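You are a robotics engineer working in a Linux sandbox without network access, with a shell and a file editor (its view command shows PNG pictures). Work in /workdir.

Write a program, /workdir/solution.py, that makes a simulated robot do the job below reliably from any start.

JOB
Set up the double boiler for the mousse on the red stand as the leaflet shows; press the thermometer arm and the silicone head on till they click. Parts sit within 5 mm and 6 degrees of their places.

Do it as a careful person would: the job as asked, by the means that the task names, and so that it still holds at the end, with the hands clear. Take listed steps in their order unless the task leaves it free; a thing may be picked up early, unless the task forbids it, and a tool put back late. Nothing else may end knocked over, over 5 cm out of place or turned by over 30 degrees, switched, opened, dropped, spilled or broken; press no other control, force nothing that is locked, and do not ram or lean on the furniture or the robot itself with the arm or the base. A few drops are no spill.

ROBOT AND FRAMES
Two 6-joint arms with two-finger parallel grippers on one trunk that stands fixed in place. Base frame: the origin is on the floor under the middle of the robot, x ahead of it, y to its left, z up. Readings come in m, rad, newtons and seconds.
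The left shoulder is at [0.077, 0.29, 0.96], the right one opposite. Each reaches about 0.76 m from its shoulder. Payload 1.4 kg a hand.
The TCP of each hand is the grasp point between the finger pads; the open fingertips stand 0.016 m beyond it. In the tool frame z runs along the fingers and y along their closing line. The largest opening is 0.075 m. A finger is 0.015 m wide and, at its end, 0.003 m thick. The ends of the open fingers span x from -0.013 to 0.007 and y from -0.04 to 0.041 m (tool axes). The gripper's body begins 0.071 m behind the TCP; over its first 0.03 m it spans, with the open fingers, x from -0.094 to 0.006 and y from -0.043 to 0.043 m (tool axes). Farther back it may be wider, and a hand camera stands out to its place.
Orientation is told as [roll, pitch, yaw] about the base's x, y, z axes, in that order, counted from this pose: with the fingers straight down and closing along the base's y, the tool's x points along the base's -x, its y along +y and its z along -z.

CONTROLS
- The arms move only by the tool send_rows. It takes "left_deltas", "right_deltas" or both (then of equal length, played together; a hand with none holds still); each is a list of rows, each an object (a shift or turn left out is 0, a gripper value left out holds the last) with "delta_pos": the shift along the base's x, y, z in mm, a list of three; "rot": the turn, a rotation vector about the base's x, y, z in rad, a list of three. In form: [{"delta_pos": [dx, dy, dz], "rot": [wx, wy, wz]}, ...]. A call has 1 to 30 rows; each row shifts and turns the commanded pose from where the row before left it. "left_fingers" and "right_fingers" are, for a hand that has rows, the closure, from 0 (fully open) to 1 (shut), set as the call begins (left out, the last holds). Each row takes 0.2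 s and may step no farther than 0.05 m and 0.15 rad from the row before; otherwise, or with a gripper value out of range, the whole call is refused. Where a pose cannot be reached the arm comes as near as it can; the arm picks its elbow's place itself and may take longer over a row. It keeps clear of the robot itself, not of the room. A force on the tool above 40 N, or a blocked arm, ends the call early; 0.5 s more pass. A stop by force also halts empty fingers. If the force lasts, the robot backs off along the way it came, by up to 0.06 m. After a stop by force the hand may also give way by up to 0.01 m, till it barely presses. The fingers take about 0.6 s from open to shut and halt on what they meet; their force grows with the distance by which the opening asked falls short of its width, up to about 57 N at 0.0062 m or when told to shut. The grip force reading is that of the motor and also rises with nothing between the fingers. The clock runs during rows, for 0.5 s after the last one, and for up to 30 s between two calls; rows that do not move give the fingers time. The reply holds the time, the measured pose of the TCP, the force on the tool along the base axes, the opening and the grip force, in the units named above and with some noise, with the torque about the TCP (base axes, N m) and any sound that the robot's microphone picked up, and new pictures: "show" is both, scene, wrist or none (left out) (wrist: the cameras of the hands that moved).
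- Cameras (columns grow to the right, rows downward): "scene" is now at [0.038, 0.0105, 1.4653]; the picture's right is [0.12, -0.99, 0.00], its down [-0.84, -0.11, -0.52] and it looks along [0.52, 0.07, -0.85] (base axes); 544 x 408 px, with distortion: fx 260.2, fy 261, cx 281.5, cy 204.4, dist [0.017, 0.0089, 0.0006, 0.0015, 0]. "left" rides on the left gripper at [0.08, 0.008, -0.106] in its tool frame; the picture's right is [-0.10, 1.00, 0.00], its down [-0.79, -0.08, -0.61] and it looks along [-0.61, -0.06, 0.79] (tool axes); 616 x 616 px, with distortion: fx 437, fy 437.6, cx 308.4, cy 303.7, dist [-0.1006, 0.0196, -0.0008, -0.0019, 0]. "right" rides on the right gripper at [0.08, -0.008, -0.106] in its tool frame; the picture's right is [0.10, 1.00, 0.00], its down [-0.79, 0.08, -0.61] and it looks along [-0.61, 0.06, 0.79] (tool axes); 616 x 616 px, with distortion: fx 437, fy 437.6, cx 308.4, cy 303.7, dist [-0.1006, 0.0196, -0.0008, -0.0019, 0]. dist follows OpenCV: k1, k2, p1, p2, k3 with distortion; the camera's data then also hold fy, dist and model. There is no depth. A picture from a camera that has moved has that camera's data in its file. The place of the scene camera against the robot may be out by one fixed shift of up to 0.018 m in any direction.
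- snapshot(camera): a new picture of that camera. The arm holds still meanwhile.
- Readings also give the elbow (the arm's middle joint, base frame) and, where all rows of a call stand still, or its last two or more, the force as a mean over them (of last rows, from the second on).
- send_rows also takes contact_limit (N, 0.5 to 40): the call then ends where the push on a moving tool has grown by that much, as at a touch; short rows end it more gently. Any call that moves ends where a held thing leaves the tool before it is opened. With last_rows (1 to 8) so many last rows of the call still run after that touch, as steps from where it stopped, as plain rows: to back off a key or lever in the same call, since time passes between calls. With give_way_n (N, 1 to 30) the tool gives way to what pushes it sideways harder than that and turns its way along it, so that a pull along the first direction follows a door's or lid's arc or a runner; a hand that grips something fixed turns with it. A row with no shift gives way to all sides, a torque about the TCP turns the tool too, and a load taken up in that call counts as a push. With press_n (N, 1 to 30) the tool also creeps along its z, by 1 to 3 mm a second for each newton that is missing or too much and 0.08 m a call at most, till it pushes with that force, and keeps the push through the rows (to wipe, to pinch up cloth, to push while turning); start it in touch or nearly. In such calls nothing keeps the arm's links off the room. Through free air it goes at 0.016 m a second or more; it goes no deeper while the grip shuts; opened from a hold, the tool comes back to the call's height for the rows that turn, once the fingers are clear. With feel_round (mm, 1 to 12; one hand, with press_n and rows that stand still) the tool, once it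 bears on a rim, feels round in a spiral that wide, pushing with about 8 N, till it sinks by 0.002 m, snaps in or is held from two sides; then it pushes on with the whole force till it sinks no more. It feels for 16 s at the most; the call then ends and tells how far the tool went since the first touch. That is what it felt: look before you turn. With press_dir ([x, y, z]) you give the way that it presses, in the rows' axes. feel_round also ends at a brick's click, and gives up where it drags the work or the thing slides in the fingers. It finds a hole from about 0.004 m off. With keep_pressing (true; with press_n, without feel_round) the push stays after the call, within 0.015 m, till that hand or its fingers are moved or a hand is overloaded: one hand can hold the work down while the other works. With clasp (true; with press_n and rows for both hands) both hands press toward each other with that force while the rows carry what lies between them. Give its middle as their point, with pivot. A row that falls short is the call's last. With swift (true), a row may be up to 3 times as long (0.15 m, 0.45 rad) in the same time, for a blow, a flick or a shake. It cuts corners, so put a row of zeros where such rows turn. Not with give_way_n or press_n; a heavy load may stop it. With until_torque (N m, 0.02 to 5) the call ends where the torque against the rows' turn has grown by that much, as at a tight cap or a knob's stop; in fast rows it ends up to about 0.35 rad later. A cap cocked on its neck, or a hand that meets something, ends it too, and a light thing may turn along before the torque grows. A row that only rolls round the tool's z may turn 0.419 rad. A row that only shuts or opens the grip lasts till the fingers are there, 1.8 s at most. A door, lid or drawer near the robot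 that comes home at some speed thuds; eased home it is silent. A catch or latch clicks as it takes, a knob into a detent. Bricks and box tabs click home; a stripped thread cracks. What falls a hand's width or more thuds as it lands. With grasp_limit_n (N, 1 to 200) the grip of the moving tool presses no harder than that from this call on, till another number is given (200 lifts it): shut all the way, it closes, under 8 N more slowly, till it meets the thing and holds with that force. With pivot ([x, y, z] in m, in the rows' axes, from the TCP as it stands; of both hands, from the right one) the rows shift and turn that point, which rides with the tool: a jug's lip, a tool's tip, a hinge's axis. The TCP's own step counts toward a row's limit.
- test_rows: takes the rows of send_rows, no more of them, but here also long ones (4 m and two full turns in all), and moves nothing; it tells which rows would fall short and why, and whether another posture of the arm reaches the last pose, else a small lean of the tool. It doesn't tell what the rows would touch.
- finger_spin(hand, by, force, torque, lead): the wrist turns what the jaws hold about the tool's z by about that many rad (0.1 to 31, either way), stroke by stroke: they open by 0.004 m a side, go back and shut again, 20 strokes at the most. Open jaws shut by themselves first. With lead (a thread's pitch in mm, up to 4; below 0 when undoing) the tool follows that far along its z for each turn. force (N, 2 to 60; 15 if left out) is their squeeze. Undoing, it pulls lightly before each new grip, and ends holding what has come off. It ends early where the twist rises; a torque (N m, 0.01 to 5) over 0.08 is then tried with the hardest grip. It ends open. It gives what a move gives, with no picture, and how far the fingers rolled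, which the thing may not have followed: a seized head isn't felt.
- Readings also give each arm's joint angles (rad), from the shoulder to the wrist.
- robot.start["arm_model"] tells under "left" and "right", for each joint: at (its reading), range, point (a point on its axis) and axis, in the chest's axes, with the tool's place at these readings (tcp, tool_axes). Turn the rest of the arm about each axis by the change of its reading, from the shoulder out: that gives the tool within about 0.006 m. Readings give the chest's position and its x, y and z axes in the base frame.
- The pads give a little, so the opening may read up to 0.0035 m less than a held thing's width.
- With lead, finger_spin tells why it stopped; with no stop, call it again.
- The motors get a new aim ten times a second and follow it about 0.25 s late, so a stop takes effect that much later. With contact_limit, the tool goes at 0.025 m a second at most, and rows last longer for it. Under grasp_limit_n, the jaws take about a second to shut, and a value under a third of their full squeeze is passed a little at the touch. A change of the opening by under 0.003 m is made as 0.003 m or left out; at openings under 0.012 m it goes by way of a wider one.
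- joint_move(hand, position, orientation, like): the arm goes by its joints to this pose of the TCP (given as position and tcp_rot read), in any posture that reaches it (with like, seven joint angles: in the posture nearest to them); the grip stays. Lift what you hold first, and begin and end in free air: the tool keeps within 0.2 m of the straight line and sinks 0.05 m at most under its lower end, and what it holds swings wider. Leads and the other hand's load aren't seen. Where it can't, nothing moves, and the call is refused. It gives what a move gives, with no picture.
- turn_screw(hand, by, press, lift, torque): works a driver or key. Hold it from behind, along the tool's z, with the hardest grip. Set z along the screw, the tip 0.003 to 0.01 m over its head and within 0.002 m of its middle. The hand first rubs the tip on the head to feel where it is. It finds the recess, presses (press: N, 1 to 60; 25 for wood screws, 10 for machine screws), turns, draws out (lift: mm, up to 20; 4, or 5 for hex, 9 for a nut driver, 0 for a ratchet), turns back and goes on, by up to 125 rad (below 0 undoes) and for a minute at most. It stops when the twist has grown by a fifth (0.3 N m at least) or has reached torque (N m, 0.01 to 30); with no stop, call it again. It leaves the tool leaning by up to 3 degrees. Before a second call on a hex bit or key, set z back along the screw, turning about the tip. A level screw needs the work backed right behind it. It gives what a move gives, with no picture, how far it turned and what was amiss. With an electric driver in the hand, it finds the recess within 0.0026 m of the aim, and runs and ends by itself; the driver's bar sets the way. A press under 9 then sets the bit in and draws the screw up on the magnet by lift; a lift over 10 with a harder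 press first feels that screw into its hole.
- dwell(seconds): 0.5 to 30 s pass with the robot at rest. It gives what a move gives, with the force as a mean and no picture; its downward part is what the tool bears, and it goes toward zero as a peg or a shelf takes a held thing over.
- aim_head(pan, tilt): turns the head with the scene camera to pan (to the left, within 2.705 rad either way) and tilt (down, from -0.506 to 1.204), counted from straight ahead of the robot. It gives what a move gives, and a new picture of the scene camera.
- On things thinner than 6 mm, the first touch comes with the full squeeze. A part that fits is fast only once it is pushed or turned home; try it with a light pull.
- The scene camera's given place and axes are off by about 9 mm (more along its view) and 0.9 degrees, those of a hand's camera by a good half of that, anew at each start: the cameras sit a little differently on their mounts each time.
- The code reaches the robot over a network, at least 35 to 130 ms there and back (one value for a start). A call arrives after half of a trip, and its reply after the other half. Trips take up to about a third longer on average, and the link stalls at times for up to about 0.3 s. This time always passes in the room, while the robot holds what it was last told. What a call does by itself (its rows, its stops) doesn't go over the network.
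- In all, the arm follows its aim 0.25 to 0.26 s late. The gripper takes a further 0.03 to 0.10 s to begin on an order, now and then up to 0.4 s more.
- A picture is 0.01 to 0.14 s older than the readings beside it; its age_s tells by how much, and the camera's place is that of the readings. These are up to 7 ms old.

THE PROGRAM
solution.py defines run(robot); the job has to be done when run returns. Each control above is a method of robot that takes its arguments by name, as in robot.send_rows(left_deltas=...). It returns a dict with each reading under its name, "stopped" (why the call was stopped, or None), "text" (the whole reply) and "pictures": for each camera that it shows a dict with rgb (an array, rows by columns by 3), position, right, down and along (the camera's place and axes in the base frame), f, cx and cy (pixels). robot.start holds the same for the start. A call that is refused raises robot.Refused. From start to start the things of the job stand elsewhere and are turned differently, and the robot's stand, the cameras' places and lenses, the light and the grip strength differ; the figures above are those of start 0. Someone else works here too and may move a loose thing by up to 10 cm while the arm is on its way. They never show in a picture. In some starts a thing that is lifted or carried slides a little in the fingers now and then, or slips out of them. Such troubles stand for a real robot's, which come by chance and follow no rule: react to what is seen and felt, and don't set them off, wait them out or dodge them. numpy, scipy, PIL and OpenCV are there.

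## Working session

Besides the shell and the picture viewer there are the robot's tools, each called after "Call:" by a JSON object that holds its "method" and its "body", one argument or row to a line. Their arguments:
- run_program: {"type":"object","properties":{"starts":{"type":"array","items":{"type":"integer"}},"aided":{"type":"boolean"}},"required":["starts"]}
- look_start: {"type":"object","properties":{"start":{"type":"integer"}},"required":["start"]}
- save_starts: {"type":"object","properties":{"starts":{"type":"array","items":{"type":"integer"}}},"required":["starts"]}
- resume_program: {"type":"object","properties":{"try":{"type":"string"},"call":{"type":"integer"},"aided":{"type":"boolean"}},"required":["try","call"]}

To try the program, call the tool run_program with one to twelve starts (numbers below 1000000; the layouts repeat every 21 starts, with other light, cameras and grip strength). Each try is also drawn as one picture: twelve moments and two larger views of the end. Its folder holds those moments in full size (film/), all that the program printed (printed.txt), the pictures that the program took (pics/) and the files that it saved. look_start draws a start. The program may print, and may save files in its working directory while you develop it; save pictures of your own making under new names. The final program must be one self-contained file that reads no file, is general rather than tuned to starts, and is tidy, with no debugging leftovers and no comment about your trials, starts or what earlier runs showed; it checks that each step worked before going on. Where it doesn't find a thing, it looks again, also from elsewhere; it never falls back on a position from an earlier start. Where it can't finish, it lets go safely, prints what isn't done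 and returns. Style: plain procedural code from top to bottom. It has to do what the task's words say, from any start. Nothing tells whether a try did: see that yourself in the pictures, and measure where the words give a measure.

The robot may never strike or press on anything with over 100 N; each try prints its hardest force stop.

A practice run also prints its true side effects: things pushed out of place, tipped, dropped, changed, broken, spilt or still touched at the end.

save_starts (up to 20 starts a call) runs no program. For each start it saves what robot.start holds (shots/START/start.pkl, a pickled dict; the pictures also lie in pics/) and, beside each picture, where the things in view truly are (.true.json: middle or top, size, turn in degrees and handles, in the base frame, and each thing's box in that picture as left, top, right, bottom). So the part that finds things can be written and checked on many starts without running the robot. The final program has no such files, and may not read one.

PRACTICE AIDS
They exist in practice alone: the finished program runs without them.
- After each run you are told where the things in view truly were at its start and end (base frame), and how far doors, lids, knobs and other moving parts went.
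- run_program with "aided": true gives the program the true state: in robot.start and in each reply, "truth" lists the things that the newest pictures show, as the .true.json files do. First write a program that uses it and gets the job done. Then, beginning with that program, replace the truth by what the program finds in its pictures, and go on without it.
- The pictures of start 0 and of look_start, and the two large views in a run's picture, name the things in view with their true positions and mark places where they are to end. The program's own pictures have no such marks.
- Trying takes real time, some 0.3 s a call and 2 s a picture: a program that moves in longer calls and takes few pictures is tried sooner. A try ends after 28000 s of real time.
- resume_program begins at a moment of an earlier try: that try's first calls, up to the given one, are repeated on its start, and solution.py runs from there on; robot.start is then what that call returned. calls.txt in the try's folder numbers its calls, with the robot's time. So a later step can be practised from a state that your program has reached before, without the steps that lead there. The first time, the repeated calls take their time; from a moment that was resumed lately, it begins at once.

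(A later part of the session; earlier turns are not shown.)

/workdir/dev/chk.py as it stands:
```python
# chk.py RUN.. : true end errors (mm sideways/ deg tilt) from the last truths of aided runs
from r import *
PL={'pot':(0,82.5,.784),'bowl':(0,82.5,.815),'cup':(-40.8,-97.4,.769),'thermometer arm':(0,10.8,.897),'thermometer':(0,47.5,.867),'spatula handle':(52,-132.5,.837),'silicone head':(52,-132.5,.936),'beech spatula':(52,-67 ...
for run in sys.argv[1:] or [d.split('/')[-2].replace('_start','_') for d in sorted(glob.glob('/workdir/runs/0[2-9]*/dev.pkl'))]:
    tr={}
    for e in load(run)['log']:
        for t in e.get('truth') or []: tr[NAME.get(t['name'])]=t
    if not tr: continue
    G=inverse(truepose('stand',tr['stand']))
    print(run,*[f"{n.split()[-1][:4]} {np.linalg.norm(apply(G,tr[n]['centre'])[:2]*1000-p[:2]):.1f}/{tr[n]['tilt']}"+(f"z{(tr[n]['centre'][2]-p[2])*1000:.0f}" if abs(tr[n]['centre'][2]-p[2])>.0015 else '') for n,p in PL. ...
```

```bash
cd /workdir/dev && ls ../runs | tail -40 | tr '\n' ' '; df -h /workdir | tail -1; time python3 chk.py 2>&1 | cut -c1-200
```

```text
018_start19 018_start6 019_start2 020_start1 020_start19 020_start2 020_start6 021_start21 021_start24 021_start25 021_start26 021_start27 021_start28 022_start30 022_start31 022_start33 022_start41 023_start29 023_start32 023_start34 023_start35 023_start36 023_start37 023_start38 023_start39 024_start36 025_start36 026_start40 026_start42 026_start43 026_start47 026_start48 026_start52 026_start54 026_start62 027_start42 028_start42 028_start48 029_start42 030_start42 /dev/vda        252G  9.5G   72G  12% /
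020_1 pot 1.6/0 bowl 1.6/0 cup 1.6/0 arm 0.8/0 ther 0.5/0 hand 1.9/0 head 1.9/0 spat 0.4/0
020_19 pot 2.9/0 bowl 2.1/0 cup 1.4/0 arm 0.3/0 ther 1.9/0 hand 0.6/0 head 0.6/0 spat 0.6/0
020_2 pot 0.8/0 bowl 0.7/0 cup 0.6/0 arm 1.7/0 ther 2.4/0 hand 1.9/0 head 1.4/0 spat 311.5/96z-107
020_6 pot 1.2/0 bowl 1.8/0 cup 314.2/0z-8 arm 433.2/0z-150 ther 355.2/154z-59 hand 238.9/90z-73 head 237.4/90z-171 spat 348.2/90z-100
021_21 pot 1.5/0 bowl 2.5/0 cup 231.2/0z-8 arm 263.6/0z-150 ther 275.2/81z-109 hand 256.1/90z-73 head 221.6/90z-171 spat 377.8/90z-100
021_24 pot 1.1/0 bowl 2.5/0 cup 1.0/0 arm 1.0/0 ther 1.1/0 hand 1.8/0 head 1.1/0 spat 0.5/0
021_25 pot 2.5/0 bowl 1.5/0 cup 0.4/0 arm 1.2/0 ther 1.5/0 hand 1.8/0 head 1.8/0 spat 0.5/0
021_26 pot 1.6/0 bowl 1.8/0 cup 2.6/0 arm 0.4/0 ther 0.8/0 hand 0.4/0 head 1.4/0 spat 0.7/0
021_27 pot 1.4/0 bowl 0.5/0 cup 1.9/0 arm 0.5/6z-2 ther 365.4/154z-59 hand 251.9/90z-73 head 243.7/90z-171 spat 361.3/90z-100
021_28 pot 0.5/0 bowl 0.5/0 cup 0.4/0 arm 1.0/0 ther 2.1/0 hand 1.1/0 head 1.1/0 spat 1.1/0
022_30 pot 0.7/0 bowl 0.7/0 cup 1.4/0 arm 0.3/0 ther 1.5/0 hand 1.4/0 head 1.4/0 spat 2.8/2
022_31 pot 1.6/0 bowl 0.6/0 cup 0.8/0 arm 0.7/0 ther 0.6/0 hand 2.1/0 head 2.1/0 spat 0.5/0
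022_33 pot 1.2/0 bowl 0.6/0 cup 1.2/0 arm 1.3/0 ther 1.4/0 hand 1.8/0 head 1.8/0 spat 0.7/0
022_41 pot 1.6/0 bowl 2.6/0 cup 1.4/0 arm 0.3/0 ther 1.0/0 hand 0.9/0 head 0.9/0 spat 0.5/0
023_29 pot 2.0/0 bowl 2.9/0 cup 0.2/0 arm 0.7/0 ther 1.4/0 hand 1.4/0 head 1.4/1 spat 0.5/0
023_32 pot 1.8/0 bowl 1.1/0 cup 0.4/0 arm 0.2/0 ther 1.1/0 hand 1.1/0 head 1.1/0 spat 4.0/2
023_34 pot 1.2/0 bowl 2.2/0 cup 1.0/0 arm 1.0/0 ther 1.3/0 hand 0.6/0 head 0.6/0 spat 2.7/1
023_35 pot 2.1/0 bowl 2.8/0 cup 0.9/0 arm 0.4/0 ther 0.3/0 hand 0.8/0 head 0.8/0 spat 0.4/0
023_36 pot 0.8/0 bowl 1.3/0 cup 0.7/0 arm 0.9/0 ther 0.3/0 hand 0.9/0 head 0.9/0 spat 5.1/2
023_37 pot 0.5/0 bowl 0.5/0 cup 0.4/0 arm 0.2/0 ther 1.1/0 hand 1.1/0 head 1.1/0 spat 0.5/0
023_38 pot 1.0/0 bowl 0.7/0 cup 0.9/0 arm 0.8/0 ther 1.5/0 hand 2.2/3 head 6.1/2 spat 0.8/0
023_39 pot 1.9/0 bowl 2.7/0 cup 2.3/0 arm 0.3/0 ther 0.8/0 hand 0.9/0 head 0.9/0 spat 1.3/0
026_40 pot 291.5/0z-8 bowl 278.7/0z-42 cup 299.6/0z-8 arm 460.3/0z-150 ther 299.1/0z-59 hand 214.4/90z-73 head 205.2/90z-171 spat 330.6/90z-100
026_42 pot 1.6/0 bowl 1.6/0 cup 0.9/0 arm 0.8/0 ther 1.3/0 hand 1.4/0 head 1.4/1 spat 0.5/0
026_43 pot 0.8/0 bowl 1.6/0 cup 0.8/0 arm 0.8/0 ther 0.5/0 hand 1.9/0 head 1.9/0 spat 3.1/2
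026_47 pot 0.7/0 bowl 0.9/0 cup 2.1/0 arm 1.3/0 ther 1.6/0 hand 1.0/0 head 1.0/0 spat 1.2/0
026_48 pot 1.5/0 bowl 2.4/0 cup 1.5/0 arm 0.7/0 ther 0.8/0 hand 1.7/0 head 2.1/1 spat 0.5/0
026_52 pot 1.8/0 bowl 1.6/0 cup 1.1/0 arm 0.6/0 ther 1.6/0 hand 1.0/0 head 1.0/0 spat 4.7/3
026_54 pot 1.8/0 bowl 1.5/0 cup 0.9/0 arm 0.5/0 ther 397.2/84z-112 hand 233.0/90z-73 head 199.5/90z-171 spat 356.3/90z-100
026_62 pot 1.6/0 bowl 0.7/0 cup 1.1/0 arm 0.3/0 ther 0.5/0 hand 0.9/0 head 0.9/0 spat 1.3/0
real	0m3.369s
user	0m1.690s
sys	0m1.836s
```

```bash
cd /workdir && cat > solution.py <<'E'
def show(tag,r):
    print(tag,r['t'],r['right_width'],r['right_grasp_force'],r['right_position'],[(t['centre'],t['yaw'],t['tilt']) for t in r.get('truth') or [] if 'beech' in t['name']])
def run(robot):
    Z=[{"delta_pos":[0,0,0]}]
    show('start',robot.start)
    print([t for t in robot.start['truth'] if 'stand' in t['name'] or 'beech' in t['name']])
    show('open',robot.send_rows(right_deltas=Z*1,right_fingers=1-50/75))
    show('wait',robot.send_rows(right_deltas=Z*1))
    show('wait',robot.send_rows(right_deltas=Z*5))
    show('open',robot.send_rows(right_deltas=Z*1,right_fingers=1-60/75))
    show('wait',robot.send_rows(right_deltas=Z*5))
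E
sed -n 434,441p runs/026_start52/calls.txt | cut -c1-200
```

```text
434 970.6 s send_rows
435 971.6 s send_rows
436 973.4 s send_rows
437 974.4 s send_rows
438 976.2 s send_rows
439 979.2 s send_rows
440 980.0 s send_rows
441 982.9 s send_rows
```

Call:
{"method": "resume_program", "body": {
  "try": "026_start52",
  "call": 437,
  "aided": true
}}

```text
start 52: the program ran to its end; ended at 980 s after 5 calls; force stops 0; side effects: none; picture: runs/031_start52/film.png
truly, at the start (base frame, m): pot stand middle [0.565, 0.039, 0.821], turned -93.0 degrees; small steel pot middle [0.418, 0.425, 0.776], turned 176.0 degrees; small glass bowl middle [0.636, 0.412, 0.773], turned -1.0 degrees; chocolate chunk middle [0.363, -0.001, 0.753], turned -92.0 degrees; chocolate chunk middle [0.368, 0.152, 0.756], turned -16.0 degrees; chocolate chunk middle [0.343, -0.063, 0.748], turned -60.0 degrees; yolk cup middle [0.379, 0.231, 0.761], turned -67.0 degrees; beech spatula middle [0.466, -0.358, 0.763], turned -87.0 degrees; spatula handle middle [0.466, -0.298, 0.764], turned -87.0 degrees; dial thermometer middle [0.708, -0.229, 0.751], turned -131.0 degrees; silicone head middle [0.396, -0.231, 0.765], turned -87.0 degrees; thermometer arm middle [0.494, -0.225, 0.755], turned -177.0 degrees; door lever middle [0.189, 0.572, 1.021], turned to -0.0 degrees (shut 0.0, open 40.0); utensil rest middle [0.472, -0.29, 0.793], turned -87.0 degrees; door middle [-0.1, 0.572, 0.999], turned to 0.0 degrees (shut 0.0, open 100.0)
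truly, at the end (base frame, m): pot stand middle [0.565, 0.039, 0.821], turned -93.0 degrees; small steel pot middle [0.57, 0.123, 0.784], turned 87.0 degrees; small glass bowl middle [0.569, 0.123, 0.815], turned -24.0 degrees; chocolate chunk middle [0.547, 0.111, 0.795], turned -63.0 degrees; chocolate chunk middle [0.566, 0.146, 0.795], turned 87.0 degrees; chocolate chunk middle [0.587, 0.11, 0.795], turned -32.0 degrees; yolk cup middle [0.519, -0.055, 0.769], turned -101.0 degrees; beech spatula middle [0.618, -0.031, 0.863], turned -93.0 degrees; spatula handle middle [0.61, -0.095, 0.837], turned -91.0 degrees; dial thermometer middle [0.566, 0.087, 0.867], turned -164.0 degrees; silicone head middle [0.611, -0.095, 0.936], turned -90.0 degrees; thermometer arm middle [0.565, 0.05, 0.897], turned -93.0 degrees; double boiler leaflet middle [0.777, 0.007, 0.873], turned -89.0 degrees; chocolate platter middle [0.39, 0.07, 0.744], turned -80.0 degrees; utensil rest middle [0.472, -0.29, 0.793], turned -86.0 degrees
truly, parts that move: door lever turns from 0 (shut) to 40 (open) degrees: -0 at the start, -0 to -0 on the way, -0 at the end; door turns from 0 (shut) to 100 (open) degrees: 0 at the start, 0 to 0 on the way, 0 at the end
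start 974.4 0.046 5.7 [0.6136, -0.0271, 0.929] [([0.613, -0.031, 0.863], -93.0, 0)]
[{'name': 'pot stand', 'centre': [0.565, 0.039, 0.821], 'size': [0.34, 0.17, 0.163], 'yaw': -93.0, 'tilt': 0, 'foot_top_z': [0.74, 0.903]}, {'name': 'beech spatula', 'centre': [0.613, -0.031, 0.863], 'size': [0.048, 0.006, 0.23], 'yaw': -93.0, 'tilt': 0, 'foot_top_z': [0.748, 0.978]}]
open 975.4 0.0503 0.0 [0.6136, -0.0271, 0.9291] [([0.618, -0.031, 0.863], -93.0, 3)]
wait 976.2 0.0503 0.1 [0.6137, -0.0271, 0.9291] [([0.618, -0.031, 0.863], -93.0, 3)]
wait 977.8 0.0503 0.0 [0.6137, -0.0271, 0.9292] [([0.618, -0.031, 0.863], -93.0, 3)]
open 978.8 0.0601 0.0 [0.6137, -0.0271, 0.9293] [([0.618, -0.031, 0.863], -93.0, 3)]
wait 980.4 0.0601 0.1 [0.6138, -0.027, 0.9294] [([0.618, -0.031, 0.863], -93.0, 3)]
```

```bash
cd /workdir && cat > solution.py <<'E'
def show(tag,r):
    print(tag,r['t'],r['right_width'],r['right_grasp_force'],r['right_position'],r['right_tcp_rot'],[(t['centre'],t['yaw'],t['tilt']) for t in r.get('truth') or [] if 'beech' in t['name']])
def run(robot):
    Z=[{"delta_pos":[0,0,0]}]
    show('start',robot.start)
    show('twist',robot.send_rows(right_deltas=[{"rot":[0,0,0.026]}]*2+Z,pivot=[0.01,0,0]))
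    show('open',robot.send_rows(right_deltas=Z*6,right_fingers=1-60/75))
E
```

```text
(no output)
```

Call:
{"method": "resume_program", "body": {
  "try": "026_start52",
  "call": 435,
  "aided": true
}}

```text
start 52: the program ran to its end; ended at 975 s after 2 calls; force stops 0; side effects: none; picture: runs/032_start52/film.png
truly, at the start (base frame, m): pot stand middle [0.565, 0.039, 0.821], turned -93.0 degrees; small steel pot middle [0.418, 0.425, 0.776], turned 176.0 degrees; small glass bowl middle [0.636, 0.412, 0.773], turned -1.0 degrees; chocolate chunk middle [0.363, -0.001, 0.753], turned -92.0 degrees; chocolate chunk middle [0.368, 0.152, 0.756], turned -16.0 degrees; chocolate chunk middle [0.343, -0.063, 0.748], turned -60.0 degrees; yolk cup middle [0.379, 0.231, 0.761], turned -67.0 degrees; beech spatula middle [0.466, -0.358, 0.763], turned -87.0 degrees; spatula handle middle [0.466, -0.298, 0.764], turned -87.0 degrees; dial thermometer middle [0.708, -0.229, 0.751], turned -131.0 degrees; silicone head middle [0.396, -0.231, 0.765], turned -87.0 degrees; thermometer arm middle [0.494, -0.225, 0.755], turned -177.0 degrees; door lever middle [0.189, 0.572, 1.021], turned to -0.0 degrees (shut 0.0, open 40.0); utensil rest middle [0.472, -0.29, 0.793], turned -87.0 degrees; door middle [-0.1, 0.572, 0.999], turned to 0.0 degrees (shut 0.0, open 100.0)
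truly, at the end (base frame, m): pot stand middle [0.565, 0.039, 0.821], turned -93.0 degrees; small steel pot middle [0.57, 0.123, 0.784], turned 87.0 degrees; small glass bowl middle [0.569, 0.123, 0.815], turned -24.0 degrees; chocolate chunk middle [0.547, 0.111, 0.795], turned -63.0 degrees; chocolate chunk middle [0.566, 0.146, 0.795], turned 87.0 degrees; chocolate chunk middle [0.587, 0.11, 0.795], turned -32.0 degrees; yolk cup middle [0.519, -0.055, 0.769], turned -101.0 degrees; beech spatula middle [0.614, -0.03, 0.863], turned -91.0 degrees; spatula handle middle [0.61, -0.095, 0.837], turned -91.0 degrees; dial thermometer middle [0.566, 0.087, 0.867], turned -164.0 degrees; silicone head middle [0.611, -0.095, 0.936], turned -90.0 degrees; thermometer arm middle [0.565, 0.05, 0.897], turned -93.0 degrees; double boiler leaflet middle [0.777, 0.007, 0.873], turned -89.0 degrees; chocolate platter middle [0.39, 0.07, 0.744], turned -80.0 degrees; utensil rest middle [0.472, -0.29, 0.793], turned -86.0 degrees
truly, parts that move: door lever turns from 0 (shut) to 40 (open) degrees: -0 at the start, -0 to -0 on the way, -0 at the end; door turns from 0 (shut) to 100 (open) degrees: 0 at the start, 0 to 0 on the way, 0 at the end
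start 971.6 0.0456 28.5 [0.6135, -0.0271, 0.9288] [-3.126, -1.44, 3.063] [([0.613, -0.031, 0.863], -93.0, 0)]
twist 972.8 0.0456 28.6 [0.6148, -0.0269, 0.9289] [-3.105, -1.429, 3.079] [([0.614, -0.029, 0.863], -91.0, 0)]
open 974.8 0.0597 0.1 [0.6141, -0.026, 0.9272] [-3.105, -1.433, 3.088] [([0.614, -0.03, 0.863], -91.0, 0)]
```

```bash
cd /workdir && cat > solution.py <<'E'
def show(tag,r):
    print(tag,r['right_width'],r['right_position'],r['right_wrist_torque'],[(t['centre'],t['yaw'],t['tilt']) for t in r.get('truth') or [] if 'beech' in t['name']])
def run(robot):
    Z=[{"delta_pos":[0,0,0]}]
    show('twist',robot.send_rows(right_deltas=[{"rot":[0,0,0.026],"delta_pos":[1,0,0]}]*2+Z,pivot=[0.01,0,0]))
    show('open',robot.send_rows(right_deltas=Z*6,right_fingers=1-60/75))
    for i in range(4):
        show('shut',robot.send_rows(right_deltas=Z*6,right_fingers=1))
        show('twist',robot.send_rows(right_deltas=[{"rot":[0,0,0.013],"delta_pos":[0,0,0]}]*2+Z,pivot=[0.01,0,0]))
        show('open',robot.send_rows(right_deltas=Z*6,right_fingers=1-60/75))
E
```

```text
(no output)
```

Call:
{"method": "resume_program", "body": {
  "try": "026_start52",
  "call": 435,
  "aided": true
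}}

```text
start 52: the program ran to its end; ended at 999 s after 14 calls; force stops 0; side effects: none; picture: runs/033_start52/film.png
truly, at the start (base frame, m): pot stand middle [0.565, 0.039, 0.821], turned -93.0 degrees; small steel pot middle [0.418, 0.425, 0.776], turned 176.0 degrees; small glass bowl middle [0.636, 0.412, 0.773], turned -1.0 degrees; chocolate chunk middle [0.363, -0.001, 0.753], turned -92.0 degrees; chocolate chunk middle [0.368, 0.152, 0.756], turned -16.0 degrees; chocolate chunk middle [0.343, -0.063, 0.748], turned -60.0 degrees; yolk cup middle [0.379, 0.231, 0.761], turned -67.0 degrees; beech spatula middle [0.466, -0.358, 0.763], turned -87.0 degrees; spatula handle middle [0.466, -0.298, 0.764], turned -87.0 degrees; dial thermometer middle [0.708, -0.229, 0.751], turned -131.0 degrees; silicone head middle [0.396, -0.231, 0.765], turned -87.0 degrees; thermometer arm middle [0.494, -0.225, 0.755], turned -177.0 degrees; door lever middle [0.189, 0.572, 1.021], turned to -0.0 degrees (shut 0.0, open 40.0); utensil rest middle [0.472, -0.29, 0.793], turned -87.0 degrees; door middle [-0.1, 0.572, 0.999], turned to 0.0 degrees (shut 0.0, open 100.0)
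truly, at the end (base frame, m): pot stand middle [0.565, 0.039, 0.821], turned -93.0 degrees; small steel pot middle [0.57, 0.123, 0.784], turned 87.0 degrees; small glass bowl middle [0.569, 0.123, 0.815], turned -24.0 degrees; chocolate chunk middle [0.547, 0.111, 0.795], turned -63.0 degrees; chocolate chunk middle [0.566, 0.146, 0.795], turned 87.0 degrees; chocolate chunk middle [0.587, 0.11, 0.795], turned -32.0 degrees; yolk cup middle [0.519, -0.055, 0.769], turned -101.0 degrees; beech spatula middle [0.614, -0.031, 0.863], turned -89.0 degrees; spatula handle middle [0.61, -0.095, 0.837], turned -91.0 degrees; dial thermometer middle [0.566, 0.087, 0.867], turned -164.0 degrees; silicone head middle [0.61, -0.095, 0.936], turned -90.0 degrees; thermometer arm middle [0.565, 0.05, 0.897], turned -93.0 degrees; double boiler leaflet middle [0.777, 0.007, 0.873], turned -89.0 degrees; chocolate platter middle [0.39, 0.07, 0.744], turned -80.0 degrees; utensil rest middle [0.472, -0.29, 0.793], turned -86.0 degrees
truly, parts that move: door lever turns from 0 (shut) to 40 (open) degrees: -0 at the start, -0 to -0 on the way, -0 at the end; door turns from 0 (shut) to 100 (open) degrees: 0 at the start, 0 to 0 on the way, 0 at the end
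twist 0.0456 [0.6161, -0.0265, 0.929] [-0.11, 0.1, -0.07] [([0.614, -0.029, 0.863], -91.0, 1)]
open 0.0597 [0.6159, -0.025, 0.9282] [-0.02, -0.05, -0.08] [([0.614, -0.03, 0.863], -91.0, 0)]
shut 0.0456 [0.6158, -0.0251, 0.9282] [-0.06, -0.04, -0.04] [([0.614, -0.028, 0.863], -91.0, 1)]
twist 0.0456 [0.616, -0.0258, 0.9277] [-0.08, 0.05, -0.08] [([0.614, -0.028, 0.863], -90.0, 1)]
open 0.0605 [0.6156, -0.0265, 0.9255] [-0.02, 0.01, -0.07] [([0.614, -0.03, 0.863], -90.0, 0)]
shut 0.0452 [0.6157, -0.0262, 0.9256] [0.01, -0.01, -0.03] [([0.614, -0.028, 0.863], -90.0, 1)]
twist 0.0452 [0.6161, -0.0261, 0.9258] [-0.11, 0.13, -0.1] [([0.614, -0.028, 0.863], -89.0, 1)]
open 0.0605 [0.6156, -0.0261, 0.9243] [0.0, 0.01, -0.03] [([0.614, -0.031, 0.863], -89.0, 0)]
shut 0.0452 [0.6158, -0.0262, 0.9242] [0.0, -0.02, 0.0] [([0.614, -0.028, 0.863], -89.0, 1)]
twist 0.0452 [0.6159, -0.0266, 0.9242] [-0.04, 0.02, -0.16] [([0.614, -0.028, 0.863], -88.0, 1)]
open 0.0601 [0.6155, -0.026, 0.9238] [0.02, -0.02, 0.0] [([0.614, -0.031, 0.863], -89.0, 0)]
shut 0.0452 [0.6155, -0.0259, 0.9238] [0.01, 0.01, 0.04] [([0.614, -0.029, 0.863], -89.0, 1)]
twist 0.0452 [0.6162, -0.0271, 0.9241] [0.03, 0.03, -0.3] [([0.614, -0.029, 0.863], -88.0, 1)]
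open 0.0601 [0.6158, -0.0264, 0.9234] [0.0, 0.0, -0.02] [([0.614, -0.031, 0.863], -89.0, 0)]
```

```bash
cd /workdir && cat src/00_head.py src/60_motion.py
```

```text
"""Sets up the double boiler on the red stand as the leaflet shows.

The outlines of the known parts are fitted to the pictures. One Kalman filter keeps the
places of all things together with the errors of the arms and cameras. Each part is picked
up, seen again in the fingers, brought over its place, put in and checked.
Frames are 4 x 4 matrices in metres; shapes are written in millimetres.
"""
from contextlib import suppress
from functools import lru_cache
from itertools import permutations
from types import SimpleNamespace

import cv2
import numpy as np
from scipy.sparse.csgraph import dijkstra
from scipy.spatial import ConvexHull
from scipy.spatial.transform import Rotation

X, Y, UP = np.eye(3)
TABLE = 0.74
SIDE = {"left": 1.0, "right": -1.0}
OTHER = {"left": "right", "right": "left"}

# The arm: link lengths, joint ranges, stiffness (N m / rad) and the lead that overcomes friction (rad).
UPPER_ARM, WRIST = 0.264, 0.074
FOREARM = np.array([-0.06, 0, 0.245])
TOOL = np.array([0.044, 0, 0.1663])
LOWEST = np.array([-1.3, -0.7, 0.42, -1.48, 0.1, -2.0])
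HIGHEST = np.array([1.5, 1.95, 2.7, 1.49, 3.04, 2.0])
LINK_MASS = np.array([1.47, 0.98, 0.47, 0.40, 0.75])
STIFFNESS = np.array([80.0, 80, 80, 10, 10, 10])
FRICTION = np.array([5, 20, 16, 16, 10, 11]) / 1000
STRETCH = np.array([0, 1, -2, 1, 0, 0]) / np.sqrt(6)
MOST_BIAS = np.array([12, 25, 30, 40, 35, 30]) / 1000
OPEN = 0.075
FINGERTIP = 0.012 * UP
HOLDER = np.array([0.1045, 0.0677, 0.013])

# Sections of a finger: z, front x, back x, inner y, outer y (mm, y from the pad).
FINGER = np.array([(-70, 5.5, -88, 5, 23), (-45, 5.4, -62.3, 3.55, 20.94), (-12.54, 5.23, -29.59, 0.83, 7.55),
                   (1.68, 5.16, -19, 0.46, 5.06), (14.52, 5.1, -5.65, 0.12, 2.81)])


class Setback(Exception):
    """A step did not work out."""


# ---------------------------------------------------------------- moving the soft arms

def load_lead(w, hand, q, push, carried):
    """How far the motors' aim must lie off a posture to carry the held thing and to push down by `push` newtons."""
    thing = w.arms[hand].held
    if not thing:
        return np.zeros(6)
    middle, foot = apply(forward(hand, q) @ thing.pose, [thing.kind.middle, np.zeros(3)])
    weight = 9.81 * thing.kind.mass * carried
    return (weight * jacobian(hand, q, middle)[2] - push * jacobian(hand, q, foot)[2]) / STIFFNESS


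def drive(w, hand, path, push=0.0, carried=1.0, **options):
    """Takes an arm through true joint angles, each joint led by what its friction asks. False if it was stopped."""
    arm = w.arms[hand]
    last, way, slack, aims = true_joints(w, hand), np.zeros(6), arm.slack, [arm.aim]
    free_run = np.maximum(0.003 - w.x[arm.at + BACKLASH], 0.001)
    for q, force in zip(path, np.broadcast_to(push, len(path))):
        way = np.clip(way + (q - last) / 0.0022, -1, 1)
        slack = np.clip(slack + (q - last) / free_run, -1, 1)
        lead = load_lead(w, hand, q, force, carried)
        burden = np.eye(6)[1] * (weight_torque(hand, q) - 8.5) / 1000
        friction = arm.friction + 1.75 * burden
        lead += arm.bias - 0.55 * burden + (np.clip(lead, -friction, friction) if force > 5 else friction * way)
        aim = np.clip(q - joint_error(w, hand, q, slack) + lead, LOWEST - [0, 0, 0.12, 0.045, 0.05, 0.05], HIGHEST + 0.04)
        step = untwist(inverse(forward(hand, aims[-1])) @ forward(hand, aim))
        pieces = int(max(np.linalg.norm(step[:3]) / 0.047, np.linalg.norm(step[3:]) / 0.143)) + 1
        aims += list(np.linspace(aims[-1], aim, pieces + 1)[1:])
        last = q
    frames = [forward(hand, aim) for aim in aims]
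    rows = [{"delta_pos": (1000 * (b - a)[:3, 3]).tolist(), "rot": untwist(b @ inverse(a))[3:].tolist()}
            for a, b in zip(frames, frames[1:])]
    for i in range(0, len(rows), 30):
        if not send(w, {hand: rows[i:i + 30]}, **options)["whole"]:
            return False
    arm.aim, arm.way = aims[-1], way
    return True


def drive_freely(w, hand, path, **options):
    """A move through free air; where it ends tells how the joints' friction is hereabouts.

    How far a nearly straight arm is stretched varies by chance, so that part of the shortfall tells nothing.
    """
    arm = w.arms[hand]
    if not drive(w, hand, path + path[-1:], **options):
        return False
    short, elbow = path[-1] - true_joints(w, hand), path[-1][2]
    chance = 0.019 / np.sin(elbow - 0.24) * (elbow < 1.2)
    short = np.clip(short - STRETCH * np.clip(STRETCH @ short, -chance, chance), -0.03, 0.03)
    arm.bias = np.clip(arm.bias + 0.35 * short, -MOST_BIAS, MOST_BIAS)
    arm.friction = np.clip(arm.friction + 0.2 * short * arm.way, 0.6 * FRICTION, 2 * FRICTION)
    return True


def line(w, hand, T, step=0.008):
    """Joint angles along the straight way to a tool frame."""
    now = tool_pose(w, hand)
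    change = untwist(inverse(now) @ T)
    count = int(max(np.linalg.norm(change[:3]) / step, np.linalg.norm(change[3:]) / (8 * step))) + 1
    return [within_range(w, hand, now @ twist(change * (i + 1) / count)) for i in range(count)]


def miss(w, hand, T, point):
    """How far a point of the tool is from where the frame T would have it."""
    return apply(tool_pose(w, hand), point) - apply(T, point)


def settle(w, hand, T, point, play, height=0.002, relent=0.125):
    """Nudges the tool toward a frame until a point on it is within `play` of its place sideways, asking less each time."""
    arm, goal = w.arms[hand], within_range(w, hand, T)
    before, far_off = (arm.bias, arm.friction), 0
    for i in range(8):
        off = miss(w, hand, T, point)
        turn = np.linalg.norm(untwist(inverse(forward(hand, goal)) @ tool_pose(w, hand))[3:])
        if max(np.linalg.norm(off[:2]) / play, abs(off[2]) / height, turn / (0.01 + 5 * play)) < 1 + i * relent:
            return True
        far_off = far_off + 1 if np.linalg.norm(off) > 0.005 else 0
        if far_off > 3 or not drive_freely(w, hand, line(w, hand, T)):
            break
    arm.bias, arm.friction = before
    return np.linalg.norm(miss(w, hand, T, point)) < 3 * play + 0.001


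def closure(hand, width):
    return {hand + "_fingers": float(np.clip(1 - width / OPEN, 0, 1))}


def check_hold(w, hand):
    arm = w.arms[hand]
    if arm.held and arm.width < min(arm.grip.width - 0.002, 0.6 * arm.hold_width):
        thing, arm.held = arm.held, None
        set_pose(w, thing, pose_of(w, thing), 0)
        thing.missed = thing.lost = True
        raise Setback(f"the {thing.name} slipped out of the fingers")


def travel(w, hand, goal, **options):
    """Takes an arm to a posture round all obstacles; the other arm makes room first if it has to."""
    other = OTHER[hand]
    far_off = np.abs(true_joints(w, other) - parked(other)).max() > 0.2
    for _ in range(3):
        try:
            path = route(w, hand, goal)
        except Setback:
            if not far_off or w.arms[other].held:
                raise
            far_off = False
            drive_freely(w, other, route(w, other, parked(other)))
            continue
        arrived = drive_freely(w, hand, path, **options)
        check_hold(w, hand)
        if arrived:
            return
    raise Setback(f"the {hand} arm was stopped on its way")


def park(w, hand):
    if np.abs(true_joints(w, hand) - parked(hand)).max() > 0.2 and not w.arms[hand].held:
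        travel(w, hand, parked(hand))


def viewpoints(w, hand, point, distance, slant, liking=None, but=()):
    """The best posture from which a hand's camera has a free view of a point, and its cost.

    distance and slant (from straight above) are ranges; liking adds a cost by direction and posture.
    """
    count = 2500
    around, slant = w.rng.uniform(-np.pi, np.pi, count), w.rng.uniform(*slant, count)
    turns = Rotation.from_euler("ZYZ", np.c_[around, np.pi - slant, w.rng.uniform(-np.pi, np.pi, count)]).as_matrix()
    rays, cameras = turns[:, :, 2], np.tile(np.eye(4), (count, 1, 1))
    cameras[:, :3, :3] = turns @ rx(-0.3)
    cameras[:, :3, 3] = point - rays * w.rng.uniform(*distance, (count, 1))
    q = joints_for(hand, cameras @ inverse(camera_mount(w, hand)))
    costs = strain(w, hand, q) + 0.4 * np.linalg.norm(q - true_joints(w, hand), axis=1)
    costs += liking(rays, q) if liking else 0
    room, other = surroundings(w, hand), OTHER[hand]
    sight = gather(solids_of(w, [thing for thing in known(w) if thing.name not in but])
                   + ball_solids(arm_balls(other, true_joints(w, other), tool_balls(other, w.arms[other].width)), 0))
    for k in np.argsort(costs)[:400]:
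        if np.isfinite(costs[k]) and clearance(room, hand, q[k], tool_balls(hand, OPEN)) > 0.035:
            way = np.linspace(point - 0.03 * rays[k], cameras[k, :3, 3], 40)
            if w.clutter or distances(sight, way).min() > 0.004:
                return q[k], costs[k]
    return None, np.inf


def look(w, hands, point, distance, slant, **options):
    """Takes the best placed of the hands to where it sees a point, and gives its picture (None if there is none)."""
    views = {hand: viewpoints(w, hand, point, distance, slant, **options) for hand in hands if not w.arms[hand].held}
    hand = min(views, key=lambda h: views[h][1])
    if views[hand][0] is None:
        return None
    travel(w, hand, views[hand][0], **closure(hand, OPEN))
    return photograph(w, hand)[0]
```

```bash
cd /workdir && cat src/70_find.py
```

```text
# ---------------------------------------------------------------- finding the things

def fixtures(w):
    """The known things that stay where they are."""
    return [thing for thing in known(w) if thing.name not in w.steps]


def leeway_of(w, thing):
    """How far a thing may have slid in the fingers, or been nudged where it lies."""
    if thing.hand:
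        return doubt(thing.pose, FINGERTIP, np.eye(3), [0.004, 0.0007, 0.004, 0.05, 0.1, 0.04])
    height = 0.002 if thing.kind.vessel or thing.on_stand else 0.006
    tilt, confined = (0.03, 40) if thing.kind.vessel else (0.004 / thing.kind.radius, 3)
    spread = [0.008, 0.008, height, tilt, tilt, 0.1] if thing.kind.grips else [0.006, 0.006, 0, 0, 0, 0.03]
    return doubt(pose_of(w, thing), middle_of(w, thing), np.eye(3), spread) / (confined if thing.on_stand else 1)


def watch(w, pics, *things):
    """Follows the fixtures and the given things in pictures. Gives how much was seen of the last one."""
    for thing in fixtures(w) + [thing for thing in things if thing.name in w.steps]:
        if thing.name == "leaflet":
            loosen(w, thing, leeway_of(w, thing) / 9)
        least = 0.1 if thing.name == "stand" else 0.2 if thing.name in w.steps else 0.35
        thing.seen = sum(observe(w, pic, thing, leeway_of(w, thing), least=least) for pic in pics)
        if len(pics) > 1 and thing.name in w.steps:
            observe(w, pics[0], thing, least=least)
        if abs(thing.seen) > 0.18 and not thing.hand:
            thing.missed = thing.seen < 0
    return things[-1].seen if things else 0


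def sample(image, pixels):
    return cv2.remap(image, pixels.astype("f4").reshape(-1, *pixels.shape[-2:]), None, cv2.INTER_LINEAR).squeeze()


def note_grey(w, pic):
    """Notes how a camera shows the bare table round the stand; colours are told against that."""
    points = apply(w.things["stand"].pose, np.mgrid[-0.2:0.2:0.015, -0.23:0.4:0.015, 0:1].reshape(3, -1).T)
    points = points[distances(gather(solids_of(w, known(w))), points).min(0) > 0.015]
    points = apply(inverse(camera_pose(w, pic)), points)
    w.greys[pic.camera] += list(sample(pic.image, project(pic, points))[in_sight(pic, points, blockers(w, pic))])


def colours_at(w, pic, pixels):
    return sample(pic.image, pixels) - np.median(w.greys[pic.camera] or pic.image[::8, ::8].reshape(-1, 3), axis=0)


def suits(shape, colours):
    spread = [0.45, 0.07, 0.07] + np.abs(shape.colour) * [0, 0.3, 0.35]
    return 1 / (1 + (((colours - shape.colour) / spread) ** 2).sum(-1) ** 2)


def halo(points, gap):
    """Sixteen points that lie just outside some points of a plane."""
    ways = np.array([rz(a)[:2, 0] for a in np.arange(16) * np.pi / 8])
    return points[(points @ ways.T).argmax(0)] + gap * ways


def unclaimed(w, pic, thing, points):
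    """Which points (camera axes) are in sight with no other known thing close behind them."""
    camera = camera_pose(w, pic)
    down = -points @ camera[2, :3]
    return in_sight(pic, points * (np.minimum(camera[2, 3] - TABLE, down + 0.012) / down)[:, None], blockers(w, pic, thing))


def explained(w, pic, but):
    """A mask of the picture that is 1 along the outlines of the other things that have been found."""
    mask = np.zeros(pic.image.shape[:2], "f4")
    for thing in known(w):
        if thing is not but and max(thing.merits, default=0) > 0.7:
            T = inverse(camera_pose(w, pic)) @ pose_of(w, thing)
            edges = showing(thing.kind, inverse(T)[:3, 3])
            edges = edges[in_sight(pic, apply(T, edges[:, :3]))]
            ends = edges[:, None, :3] + (edges[:, 3:6] * edges[:, 13:])[:, None] * [[-1], [1]]
            cv2.polylines(mask, list(project(pic, apply(T, ends)).round().astype("i4")), False, 1, 4)
    return mask


def stencil(w, pic, shape, T, level):
    """Where a shape's outline, core and surround show on a level plane, and which map is to be read for each point."""
    camera = camera_pose(w, pic)
    eye = camera[:3, 3]
    edges = showing(shape, apply(inverse(T), eye))[::2]
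    _, normals, lengths, _ = imaged(pic, edges, inverse(camera) @ T)
    shares = lengths * (normals @ np.linalg.inv(normals.T * lengths @ normals / lengths.sum() + np.eye(2) / 10) * normals).sum(1)
    k = np.searchsorted(np.cumsum(shares) / shares.sum(), (np.arange(60) + 0.5) / 60)
    ways = np.round(np.arctan2(normals[k, 1], normals[k, 0]) / np.pi * WAYS) % WAYS
    rays = apply(T, np.vstack([edges[k, :3], shape.core[:20]])) - eye
    points = (eye + rays * (level - eye[2]) / rays[:, 2:])[:, :2]
    return np.vstack([points, halo(points, 0.005)]), np.r_[ways, [WAYS] * 20, [WAYS + 1] * 16]


def likely_poses(w, pic, thing, rest, mask):
    """Slides a thing's outline over the whole table at every turn; gives scores and frames of the best spots."""
    shape, cell, tile, rim = thing.kind, 0.002, 60, 300
    level = apply(lying(shape, rest, 0, 0, 0, TABLE + shape.floor), shape.points)[:, 2].mean()
    grid = np.moveaxis(np.mgrid[:360, :660, :1][..., 0], 0, -1) * cell + [0.18, -0.64, level]
    points = apply(inverse(camera_pose(w, pic)), grid)
    free = unclaimed(w, pic, thing, points[1::3, 1::3].reshape(-1, 3)).reshape(120, 220).repeat(3, 0).repeat(3, 1)
    pixels, slack = project(pic, points), 0.8 + 0.0014 * pic.focal[0] / np.linalg.norm(points, axis=2)
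    near = np.stack([1 / (1 + (sample(far, pixels) / slack) ** 2) for far in pic.far])
    colour, plain = suits(shape, colours_at(w, pic, pixels)), suits(shape, np.zeros(3))
    near *= 1 - 0.6 * sample(mask, pixels)
    maps = np.concatenate([near - 0.6 * near.mean(0) - 0.12, (1 - 0.8 * plain) * np.array([colour - 0.5, 0.2 - colour])])
    maps = np.pad((maps * free).astype("f4"), [(0, 0), (rim, rim), (rim, rim)])
    reached = np.hypot(grid[..., 0] - 0.06, np.abs(grid[..., 1]) - 0.3) < 0.77 + (not shape.grips)
    span = shape.yaws / (shape.turns if rest % 180 == 0 else 1)
    scores, yaws = np.zeros((2, *free.shape), "f4")
    margin = int(0.25 * shape.radius / cell)
    coloured = np.pad((colour + 0.5 * plain > 0.4) & free & reached, margin)
    for i, j in np.ndindex(grid.shape[0] // tile, grid.shape[1] // tile):
        part = np.s_[i * tile:(i + 1) * tile, j * tile:(j + 1) * tile]
        if coloured[i * tile:(i + 1) * tile + 2 * margin, j * tile:(j + 1) * tile + 2 * margin].sum() < 20:
            continue
        middle = grid[part].mean((0, 1))[:2]
        for yaw in np.linspace(-span, span, int(2 * span * min(shape.radius, 0.15) / 0.006) + 1, endpoint=False):
            spots, layers = stencil(w, pic, shape, lying(shape, rest, yaw, *middle, TABLE + shape.floor), level)
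            cells = np.c_[layers, np.clip(((spots - middle) / cell).round(), -rim, rim) + rim + [i * tile, j * tile]]
            score = sum(maps[k, a:a + tile, b:b + tile] for k, a, b in cells.astype(int).tolist()) / 60
            yaws[part][score > scores[part]] = yaw
            scores[part] = np.maximum(scores[part], score)
    peaks = (scores == cv2.dilate(scores, np.ones((19, 19), np.uint8))) & (scores > 0.15) & reached
    return [(score, lying(shape, rest, yaw, x, y, TABLE + shape.floor))
            for score, yaw, (x, y, _) in sorted(zip(scores[peaks], yaws[peaks], grid[peaks].tolist()))[-12:]]


def come_to_rest(w, thing, T, eye):
    """Moves a frame along the line of sight until the thing lies on the table or on a board."""
    boards = supports(w) if thing.kind.grips else gather([table_solid()])
    ray = unit(eye - apply(T, thing.kind.middle))
    points = apply(T, np.vstack([thing.kind.points, thing.kind.core]))
    for rise in np.arange(0, 0.023, 0.001) - thing.kind.floor:
        if distances(boards, points + rise * ray / ray[2]).min() > -0.0005:
            return shifted(T, rise * ray / ray[2])
    return T


def tipped(w, thing, T, eye):
    """For each board whose edge a thing hangs over, its frame when it has tipped down onto the table."""
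    points, frames = apply(T, thing.kind.points) * [1, 1, 0], []
    for board in fixtures(w):
        beyond = distances(gather(solids_of(w, [board])[:1]), points + TABLE * UP)[0]
        if board.kind.flat and beyond.min() < 0 and beyond.max() > 0.01:
            axis = np.cross(UP, unit(np.linalg.lstsq(points - points.mean(0), beyond, rcond=None)[0]))
            R = Rotation.from_rotvec(axis * min(0.009 / beyond.max(), 0.42)).as_matrix()
            frames.append(come_to_rest(w, thing, shifted(turned(T, R, apply(T, thing.kind.middle)), -0.003 * UP), eye))
    return frames


def merit_of(w, pic, thing, found, mask):
    """How surely a fit shows the thing: by its outline, above all where that matches least, and by its colour."""
    shape = thing.kind
    core = apply(found.T, shape.core)
    free = unclaimed(w, pic, thing, core)
    inside = suits(shape, colours_at(w, pic, project(pic, core))) @ free / max(free.sum(), 0.5 * found.share * len(core))
    around = suits(shape, colours_at(w, pic, halo(project(pic, apply(found.T, shape.points)), 5))).mean()
    plain = suits(shape, np.zeros(3))
    flaws = 0.6 * max(0.6 - inside - 0.55 * plain * free.mean(), 0) + 0.4 * max(around - 0.15 - plain, 0)
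    others = gather([table_solid(-0.01)] + solids_of(w, [other for other in known(w) if other is not thing and sure(other)]))
    flaws += min((distances(others, apply(camera_pose(w, pic), core)).min(0) < -0.002).mean(), 0.2)
    flaws += 0.6 * max(found.hits @ sample(mask, found.pixels) - 0.05, 0)
    hidden = 1 - max(found.share, in_sight(pic, core, blockers(w, pic, thing)).mean())
    flaws += (0.25 if shape.radius > 0.15 else 0.7) * hidden ** 2
    return 0.6 * found.match + 0.4 * found.weakest - flaws


def heading_of(shape, T):
    """Where a utensil or a board points; these look much the same when turned end for end."""
    return T[:3, 2] if shape.floor else shape.flat * T[:3, 0]


def spot(w, pic, thing, least, guesses=()):
    """Searches a picture for a thing; if it is found with more than the least merit, its place is noted.

    In doubt, a thing lies in its usual way, and points as it was last known to.
    """
    shape, eye, mask = thing.kind, camera_pose(w, pic)[:3, 3], explained(w, pic, thing)
    unusual = 0.03 if thing.handled or shape.rests[0] else 0.12
    scored = [(score - unusual * (i > 0), i, T) for i, rest in enumerate(shape.rests)
              for score, T in likely_poses(w, pic, thing, rest, mask)]
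    scored.sort(key=lambda entry: -entry[0])
    poses = [(0, T) for T in guesses] + [(i, come_to_rest(w, thing, T, eye)) for score, i, T in scored[:12]
                                         if score > scored[0][0] - 0.15]
    poses += [(i, turned(T, rz(np.pi), apply(T, shape.middle))) for i, T in poses[:3] if shape.floor or shape.turns == 1]
    tilt = 0.005
    if shape.grips and not shape.vessel:
        tilt = 0.004 / shape.radius
        poses += [(i, pose) for i, T in poses for pose in tipped(w, thing, T, eye)]
    before, best = (thing.pose, thing.on_stand, w.P.copy()), None
    for i, T in poses:
        middle = apply(T, shape.middle)
        spread = (doubt(T, middle, np.eye(3), [0.003, 0.003, 0.0007, tilt, tilt, 0.005 / shape.radius])
                  + doubt(T, middle, turn_onto(UP, unit(eye - middle)), [0, 0, 0.004 * (tilt > 0.01), 0, 0, 0]))
        set_pose(w, thing, T, spread)
        found = sighting(w, pic, thing, least=0.42 if shape.radius > 0.06 else 0.65)
        if found and found.surprise < 25:
            merit = merit_of(w, pic, thing, found, mask) - unusual * (i > 0)
            merit -= 0.07 * (heading_of(shape, T) @ thing.heading < 0)
            if merit > least:
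                least, best = merit, (T, spread, found)
    thing.pose, thing.on_stand, w.P = before
    if best:
        T, spread, found = best
        anywhere = doubt(T, apply(T, shape.middle), np.eye(3), [0.1, 0.1, 0, 0, 0, 0.15])
        set_pose(w, thing, T, spread + anywhere)
        narrow, wide = [found.information + np.linalg.inv(found.covariance + more) for more in (0, anywhere)]
        correct(w, found.A, found.covariance + anywhere, np.linalg.solve(wide, narrow @ found.change), found.information)
        thing.merits = [] if pic.camera == "scene" and shape.grips else [least]
    return bool(best)


def forget(thing):
    thing.pose, thing.merits = None, []


def sure(thing):
    return sum(sorted(thing.merits)[-2:]) > 1.5 or sum(sorted(thing.merits)[-3:]) > 1.95


def take_stock(w, pic, wanted):
    """Checks what is known against a picture, and searches it for the wanted things that aren't sure yet."""
    for thing in known(w):
        large = thing.kind.radius > 0.15
        if thing.name == "leaflet":
            loosen(w, thing, leeway_of(w, thing) / 9)
        observe(w, pic, thing, None if sure(thing) and thing.kind.vessel else leeway_of(w, thing), least=0.15 if large else 0.5)
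        found = thing in wanted and sighting(w, pic, thing, tries=0, least=0.42 if thing.kind.radius > 0.06 else 0.65)
        if found:
            thing.merits.append(merit_of(w, pic, thing, found, explained(w, pic, thing)))
            if not sure(thing) and np.mean(thing.merits) < 0.5:
                forget(thing)
    for thing in wanted:
        if not sure(thing) and max(thing.merits, default=0) < 0.87:
            guesses = [goal_of(w, thing)] if thing.handled else []
            if thing.name == "thermometer" and w.things["rest"].pose is not None:
                guesses.append(w.things["rest"].pose @ frame(HOLDER))
            spot(w, pic, thing, max(np.mean(thing.merits or [0]) + 0.04, 0.58), guesses)


def look_down(w, point, distance, but=None):
    """A hand's picture of a point from about straight above, or at least from well aside the direction `but`."""
    def liking(rays, q):
        return 6 * rays[:, 2] + 0.5 * q[:, 5] ** 2 + (0 if but is None else 25 * np.maximum(rays @ but - 0.8, 0))

    return look(w, SIDE, point, distance, (0, 0.9), liking=liking)


def confirm(w, wanted):
    """Looks closely at each thing that isn't sure yet; what isn't there is forgotten again."""
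    for thing in wanted:
        ray = None
        for _ in range(3):
            if thing.pose is not None and not sure(thing):
                point = middle_of(w, thing)
                pic = look_down(w, point, np.array([0.27, 0.33]) + thing.kind.radius, ray)
                if pic:
                    ray = unit(point - camera_pose(w, pic)[:3, 3])
                    take_stock(w, pic, wanted)
        if not sure(thing):
            forget(thing)


def overview(w, wanted):
    """Takes the arms out of the scene camera's way, and searches its picture for things."""
    for hand in SIDE:
        park(w, hand)
    pic = photograph(w, "scene")[0]
    for thing in wanted:
        if thing.pose is None and spot(w, pic, thing, 0.5) and thing.name == "stand":
            note_grey(w, pic)


def sweep(w, wanted, thorough=False):
    """Goes over the table with the hands' cameras until the wanted things are found."""
    for side in (1, -1):
        for x, y in [(-0.15, 0.11), (-0.15, 0.34), (0.12, 0.34), (0.1, 0.13)]:
            if thorough or any(thing.pose is None for thing in wanted):
                point = apply(w.centre, [x, side * y, 0]) + w.rng.normal(0, [0.015, 0.015, 0])
                pic = look_down(w, point, (0.36, 0.42))
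                if pic:
                    take_stock(w, pic, wanted)


def find(w, wanted):
    """Searches for things, first in the scene camera's picture, then all over the table."""
    for search in (overview, sweep, sweep, None):
        confirm(w, wanted)
        if search and any(thing.pose is None for thing in wanted):
            search(w, wanted)


def look_round(w, thing, *beside):
    """Looks at a thing from one side after another until it is plain whether it is there; True if it is."""
    point, rays, seen = middle_of(w, thing), [], 0

    def liking(new, q):
        return 2 * new[:, 2] + sum(15 * np.maximum(new @ ray - 0.7, 0) for ray in rays)

    for _ in range(3):
        distance = np.array([0.19, 0.27]) + 1.2 * thing.kind.radius
        pic = abs(seen) < 0.7 and look(w, SIDE, point, distance, (0.2, 1), liking=liking, but=[thing.name])
        if pic:
            rays.append(unit(point - camera_pose(w, pic)[:3, 3]))
            seen += watch(w, [pic], *beside, thing)
    return seen > 0


def find_again(w, thing):
    """Makes sure of a thing that was missed. While it is sought, the hands keep above the height of its top."""
    if thing.lost or not look_round(w, thing):
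        lost = [other for other in known(w) if other is thing or (other.on_stand and thing.name == "stand")]
        top = max(apply(pose_of(w, other), other.kind.points)[:, 2].max() for other in lost) - TABLE
        point, before = np.r_[middle_of(w, thing)[:2], TABLE + 0.02], (thing.pose, thing.on_stand)
        w.clutter = 0.11 if thing.kind.grips else max(top, 0.11)
        thing.heading = heading_of(thing.kind, pose_of(w, thing))
        forget(thing)
        try:
            pic = look_down(w, point, np.array([0.3, 0.37]) + thing.kind.radius)
            if pic:
                take_stock(w, pic, [thing])
            find(w, [thing])
        finally:
            w.clutter, found = 0, thing.pose is not None
            if not found:
                thing.pose, thing.on_stand = before
        if not found and (thing.kind.grips or thing.name == "stand"):
            thing.missed = thing.lost = True
            raise Setback(f"the {thing.name} is not to be seen")
    thing.missed = False


def check_fixtures(w):
    for thing in fixtures(w):
        if thing.missed:
            find_again(w, thing)


def calibrate(w, hand):
    """Learns an arm's errors by looking at the stand from four postures that differ as much as they can."""
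    stand, postures = w.things["stand"], []

    def liking(rays, q):
        return -1.5 * np.min([np.linalg.norm(q - other, axis=1) for other in postures], axis=0, initial=2)

    for _ in range(6):
        pic = look(w, [hand], apply(stand.pose, 0.03 * UP), (0.3, 0.42), (0.2, 1 if postures else 0.6), liking=liking)
        if pic and not postures:
            observe_fingers(w, pic)
        found = pic and sighting(w, pic, stand, tries=6)
        if found and found.match > 0.66 and found.surprise < 35:
            correct(w, found.A, found.covariance, found.change, found.information)
            note_grey(w, pic)
            postures.append(w.arms[hand].q)
        if len(postures) == 4:
            park(w, hand)
            return True
    return False


def survey(w):
    """Finds the stand and the leaflet, calibrates both arms on the stand and finds all other things."""
    for hand in SIDE:
        observe_fingers(w, study(w.robot.start["pictures"][hand], hand))
    aim_here(w, w.robot.start)
    stand, leaflet, *others = w.things.values()
    x, P = w.x, w.P
    for pan, tilt in [(0, 0.85), (0.3, 0.95), (-0.3, 0.95), (0, 1)]:
        w.x, w.P = x.copy(), P.copy()
        for thing in known(w):
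            forget(thing)
        overview(w, [thing for thing in w.things.values() if not thing.kind.grips])
        if stand.pose is not None and leaflet.pose is not None and all(calibrate(w, hand) for hand in SIDE):
            break
        w.robot.aim_head(pan=pan, tilt=tilt)
    else:
        raise Setback("the stand or the leaflet is not to be seen")
    w.centre = stand.pose
    sweep(w, others, thorough=True)
    for _ in range(3):
        find(w, others)
    points = np.vstack([apply(pose_of(w, thing), thing.kind.points) for thing in known(w)])
    w.left_limit = max(w.left_limit, points[:, 1].max() + 0.02)
    w.clutter, w.table = 0, ConvexHull(points[:, :2]).equations
    lacking = [name for name in w.steps if w.things[name].pose is None]
    if lacking:
        raise Setback("not to be seen: " + ", ".join(lacking))
    for thing in known(w):
        thing.first = pose_of(w, thing)
```

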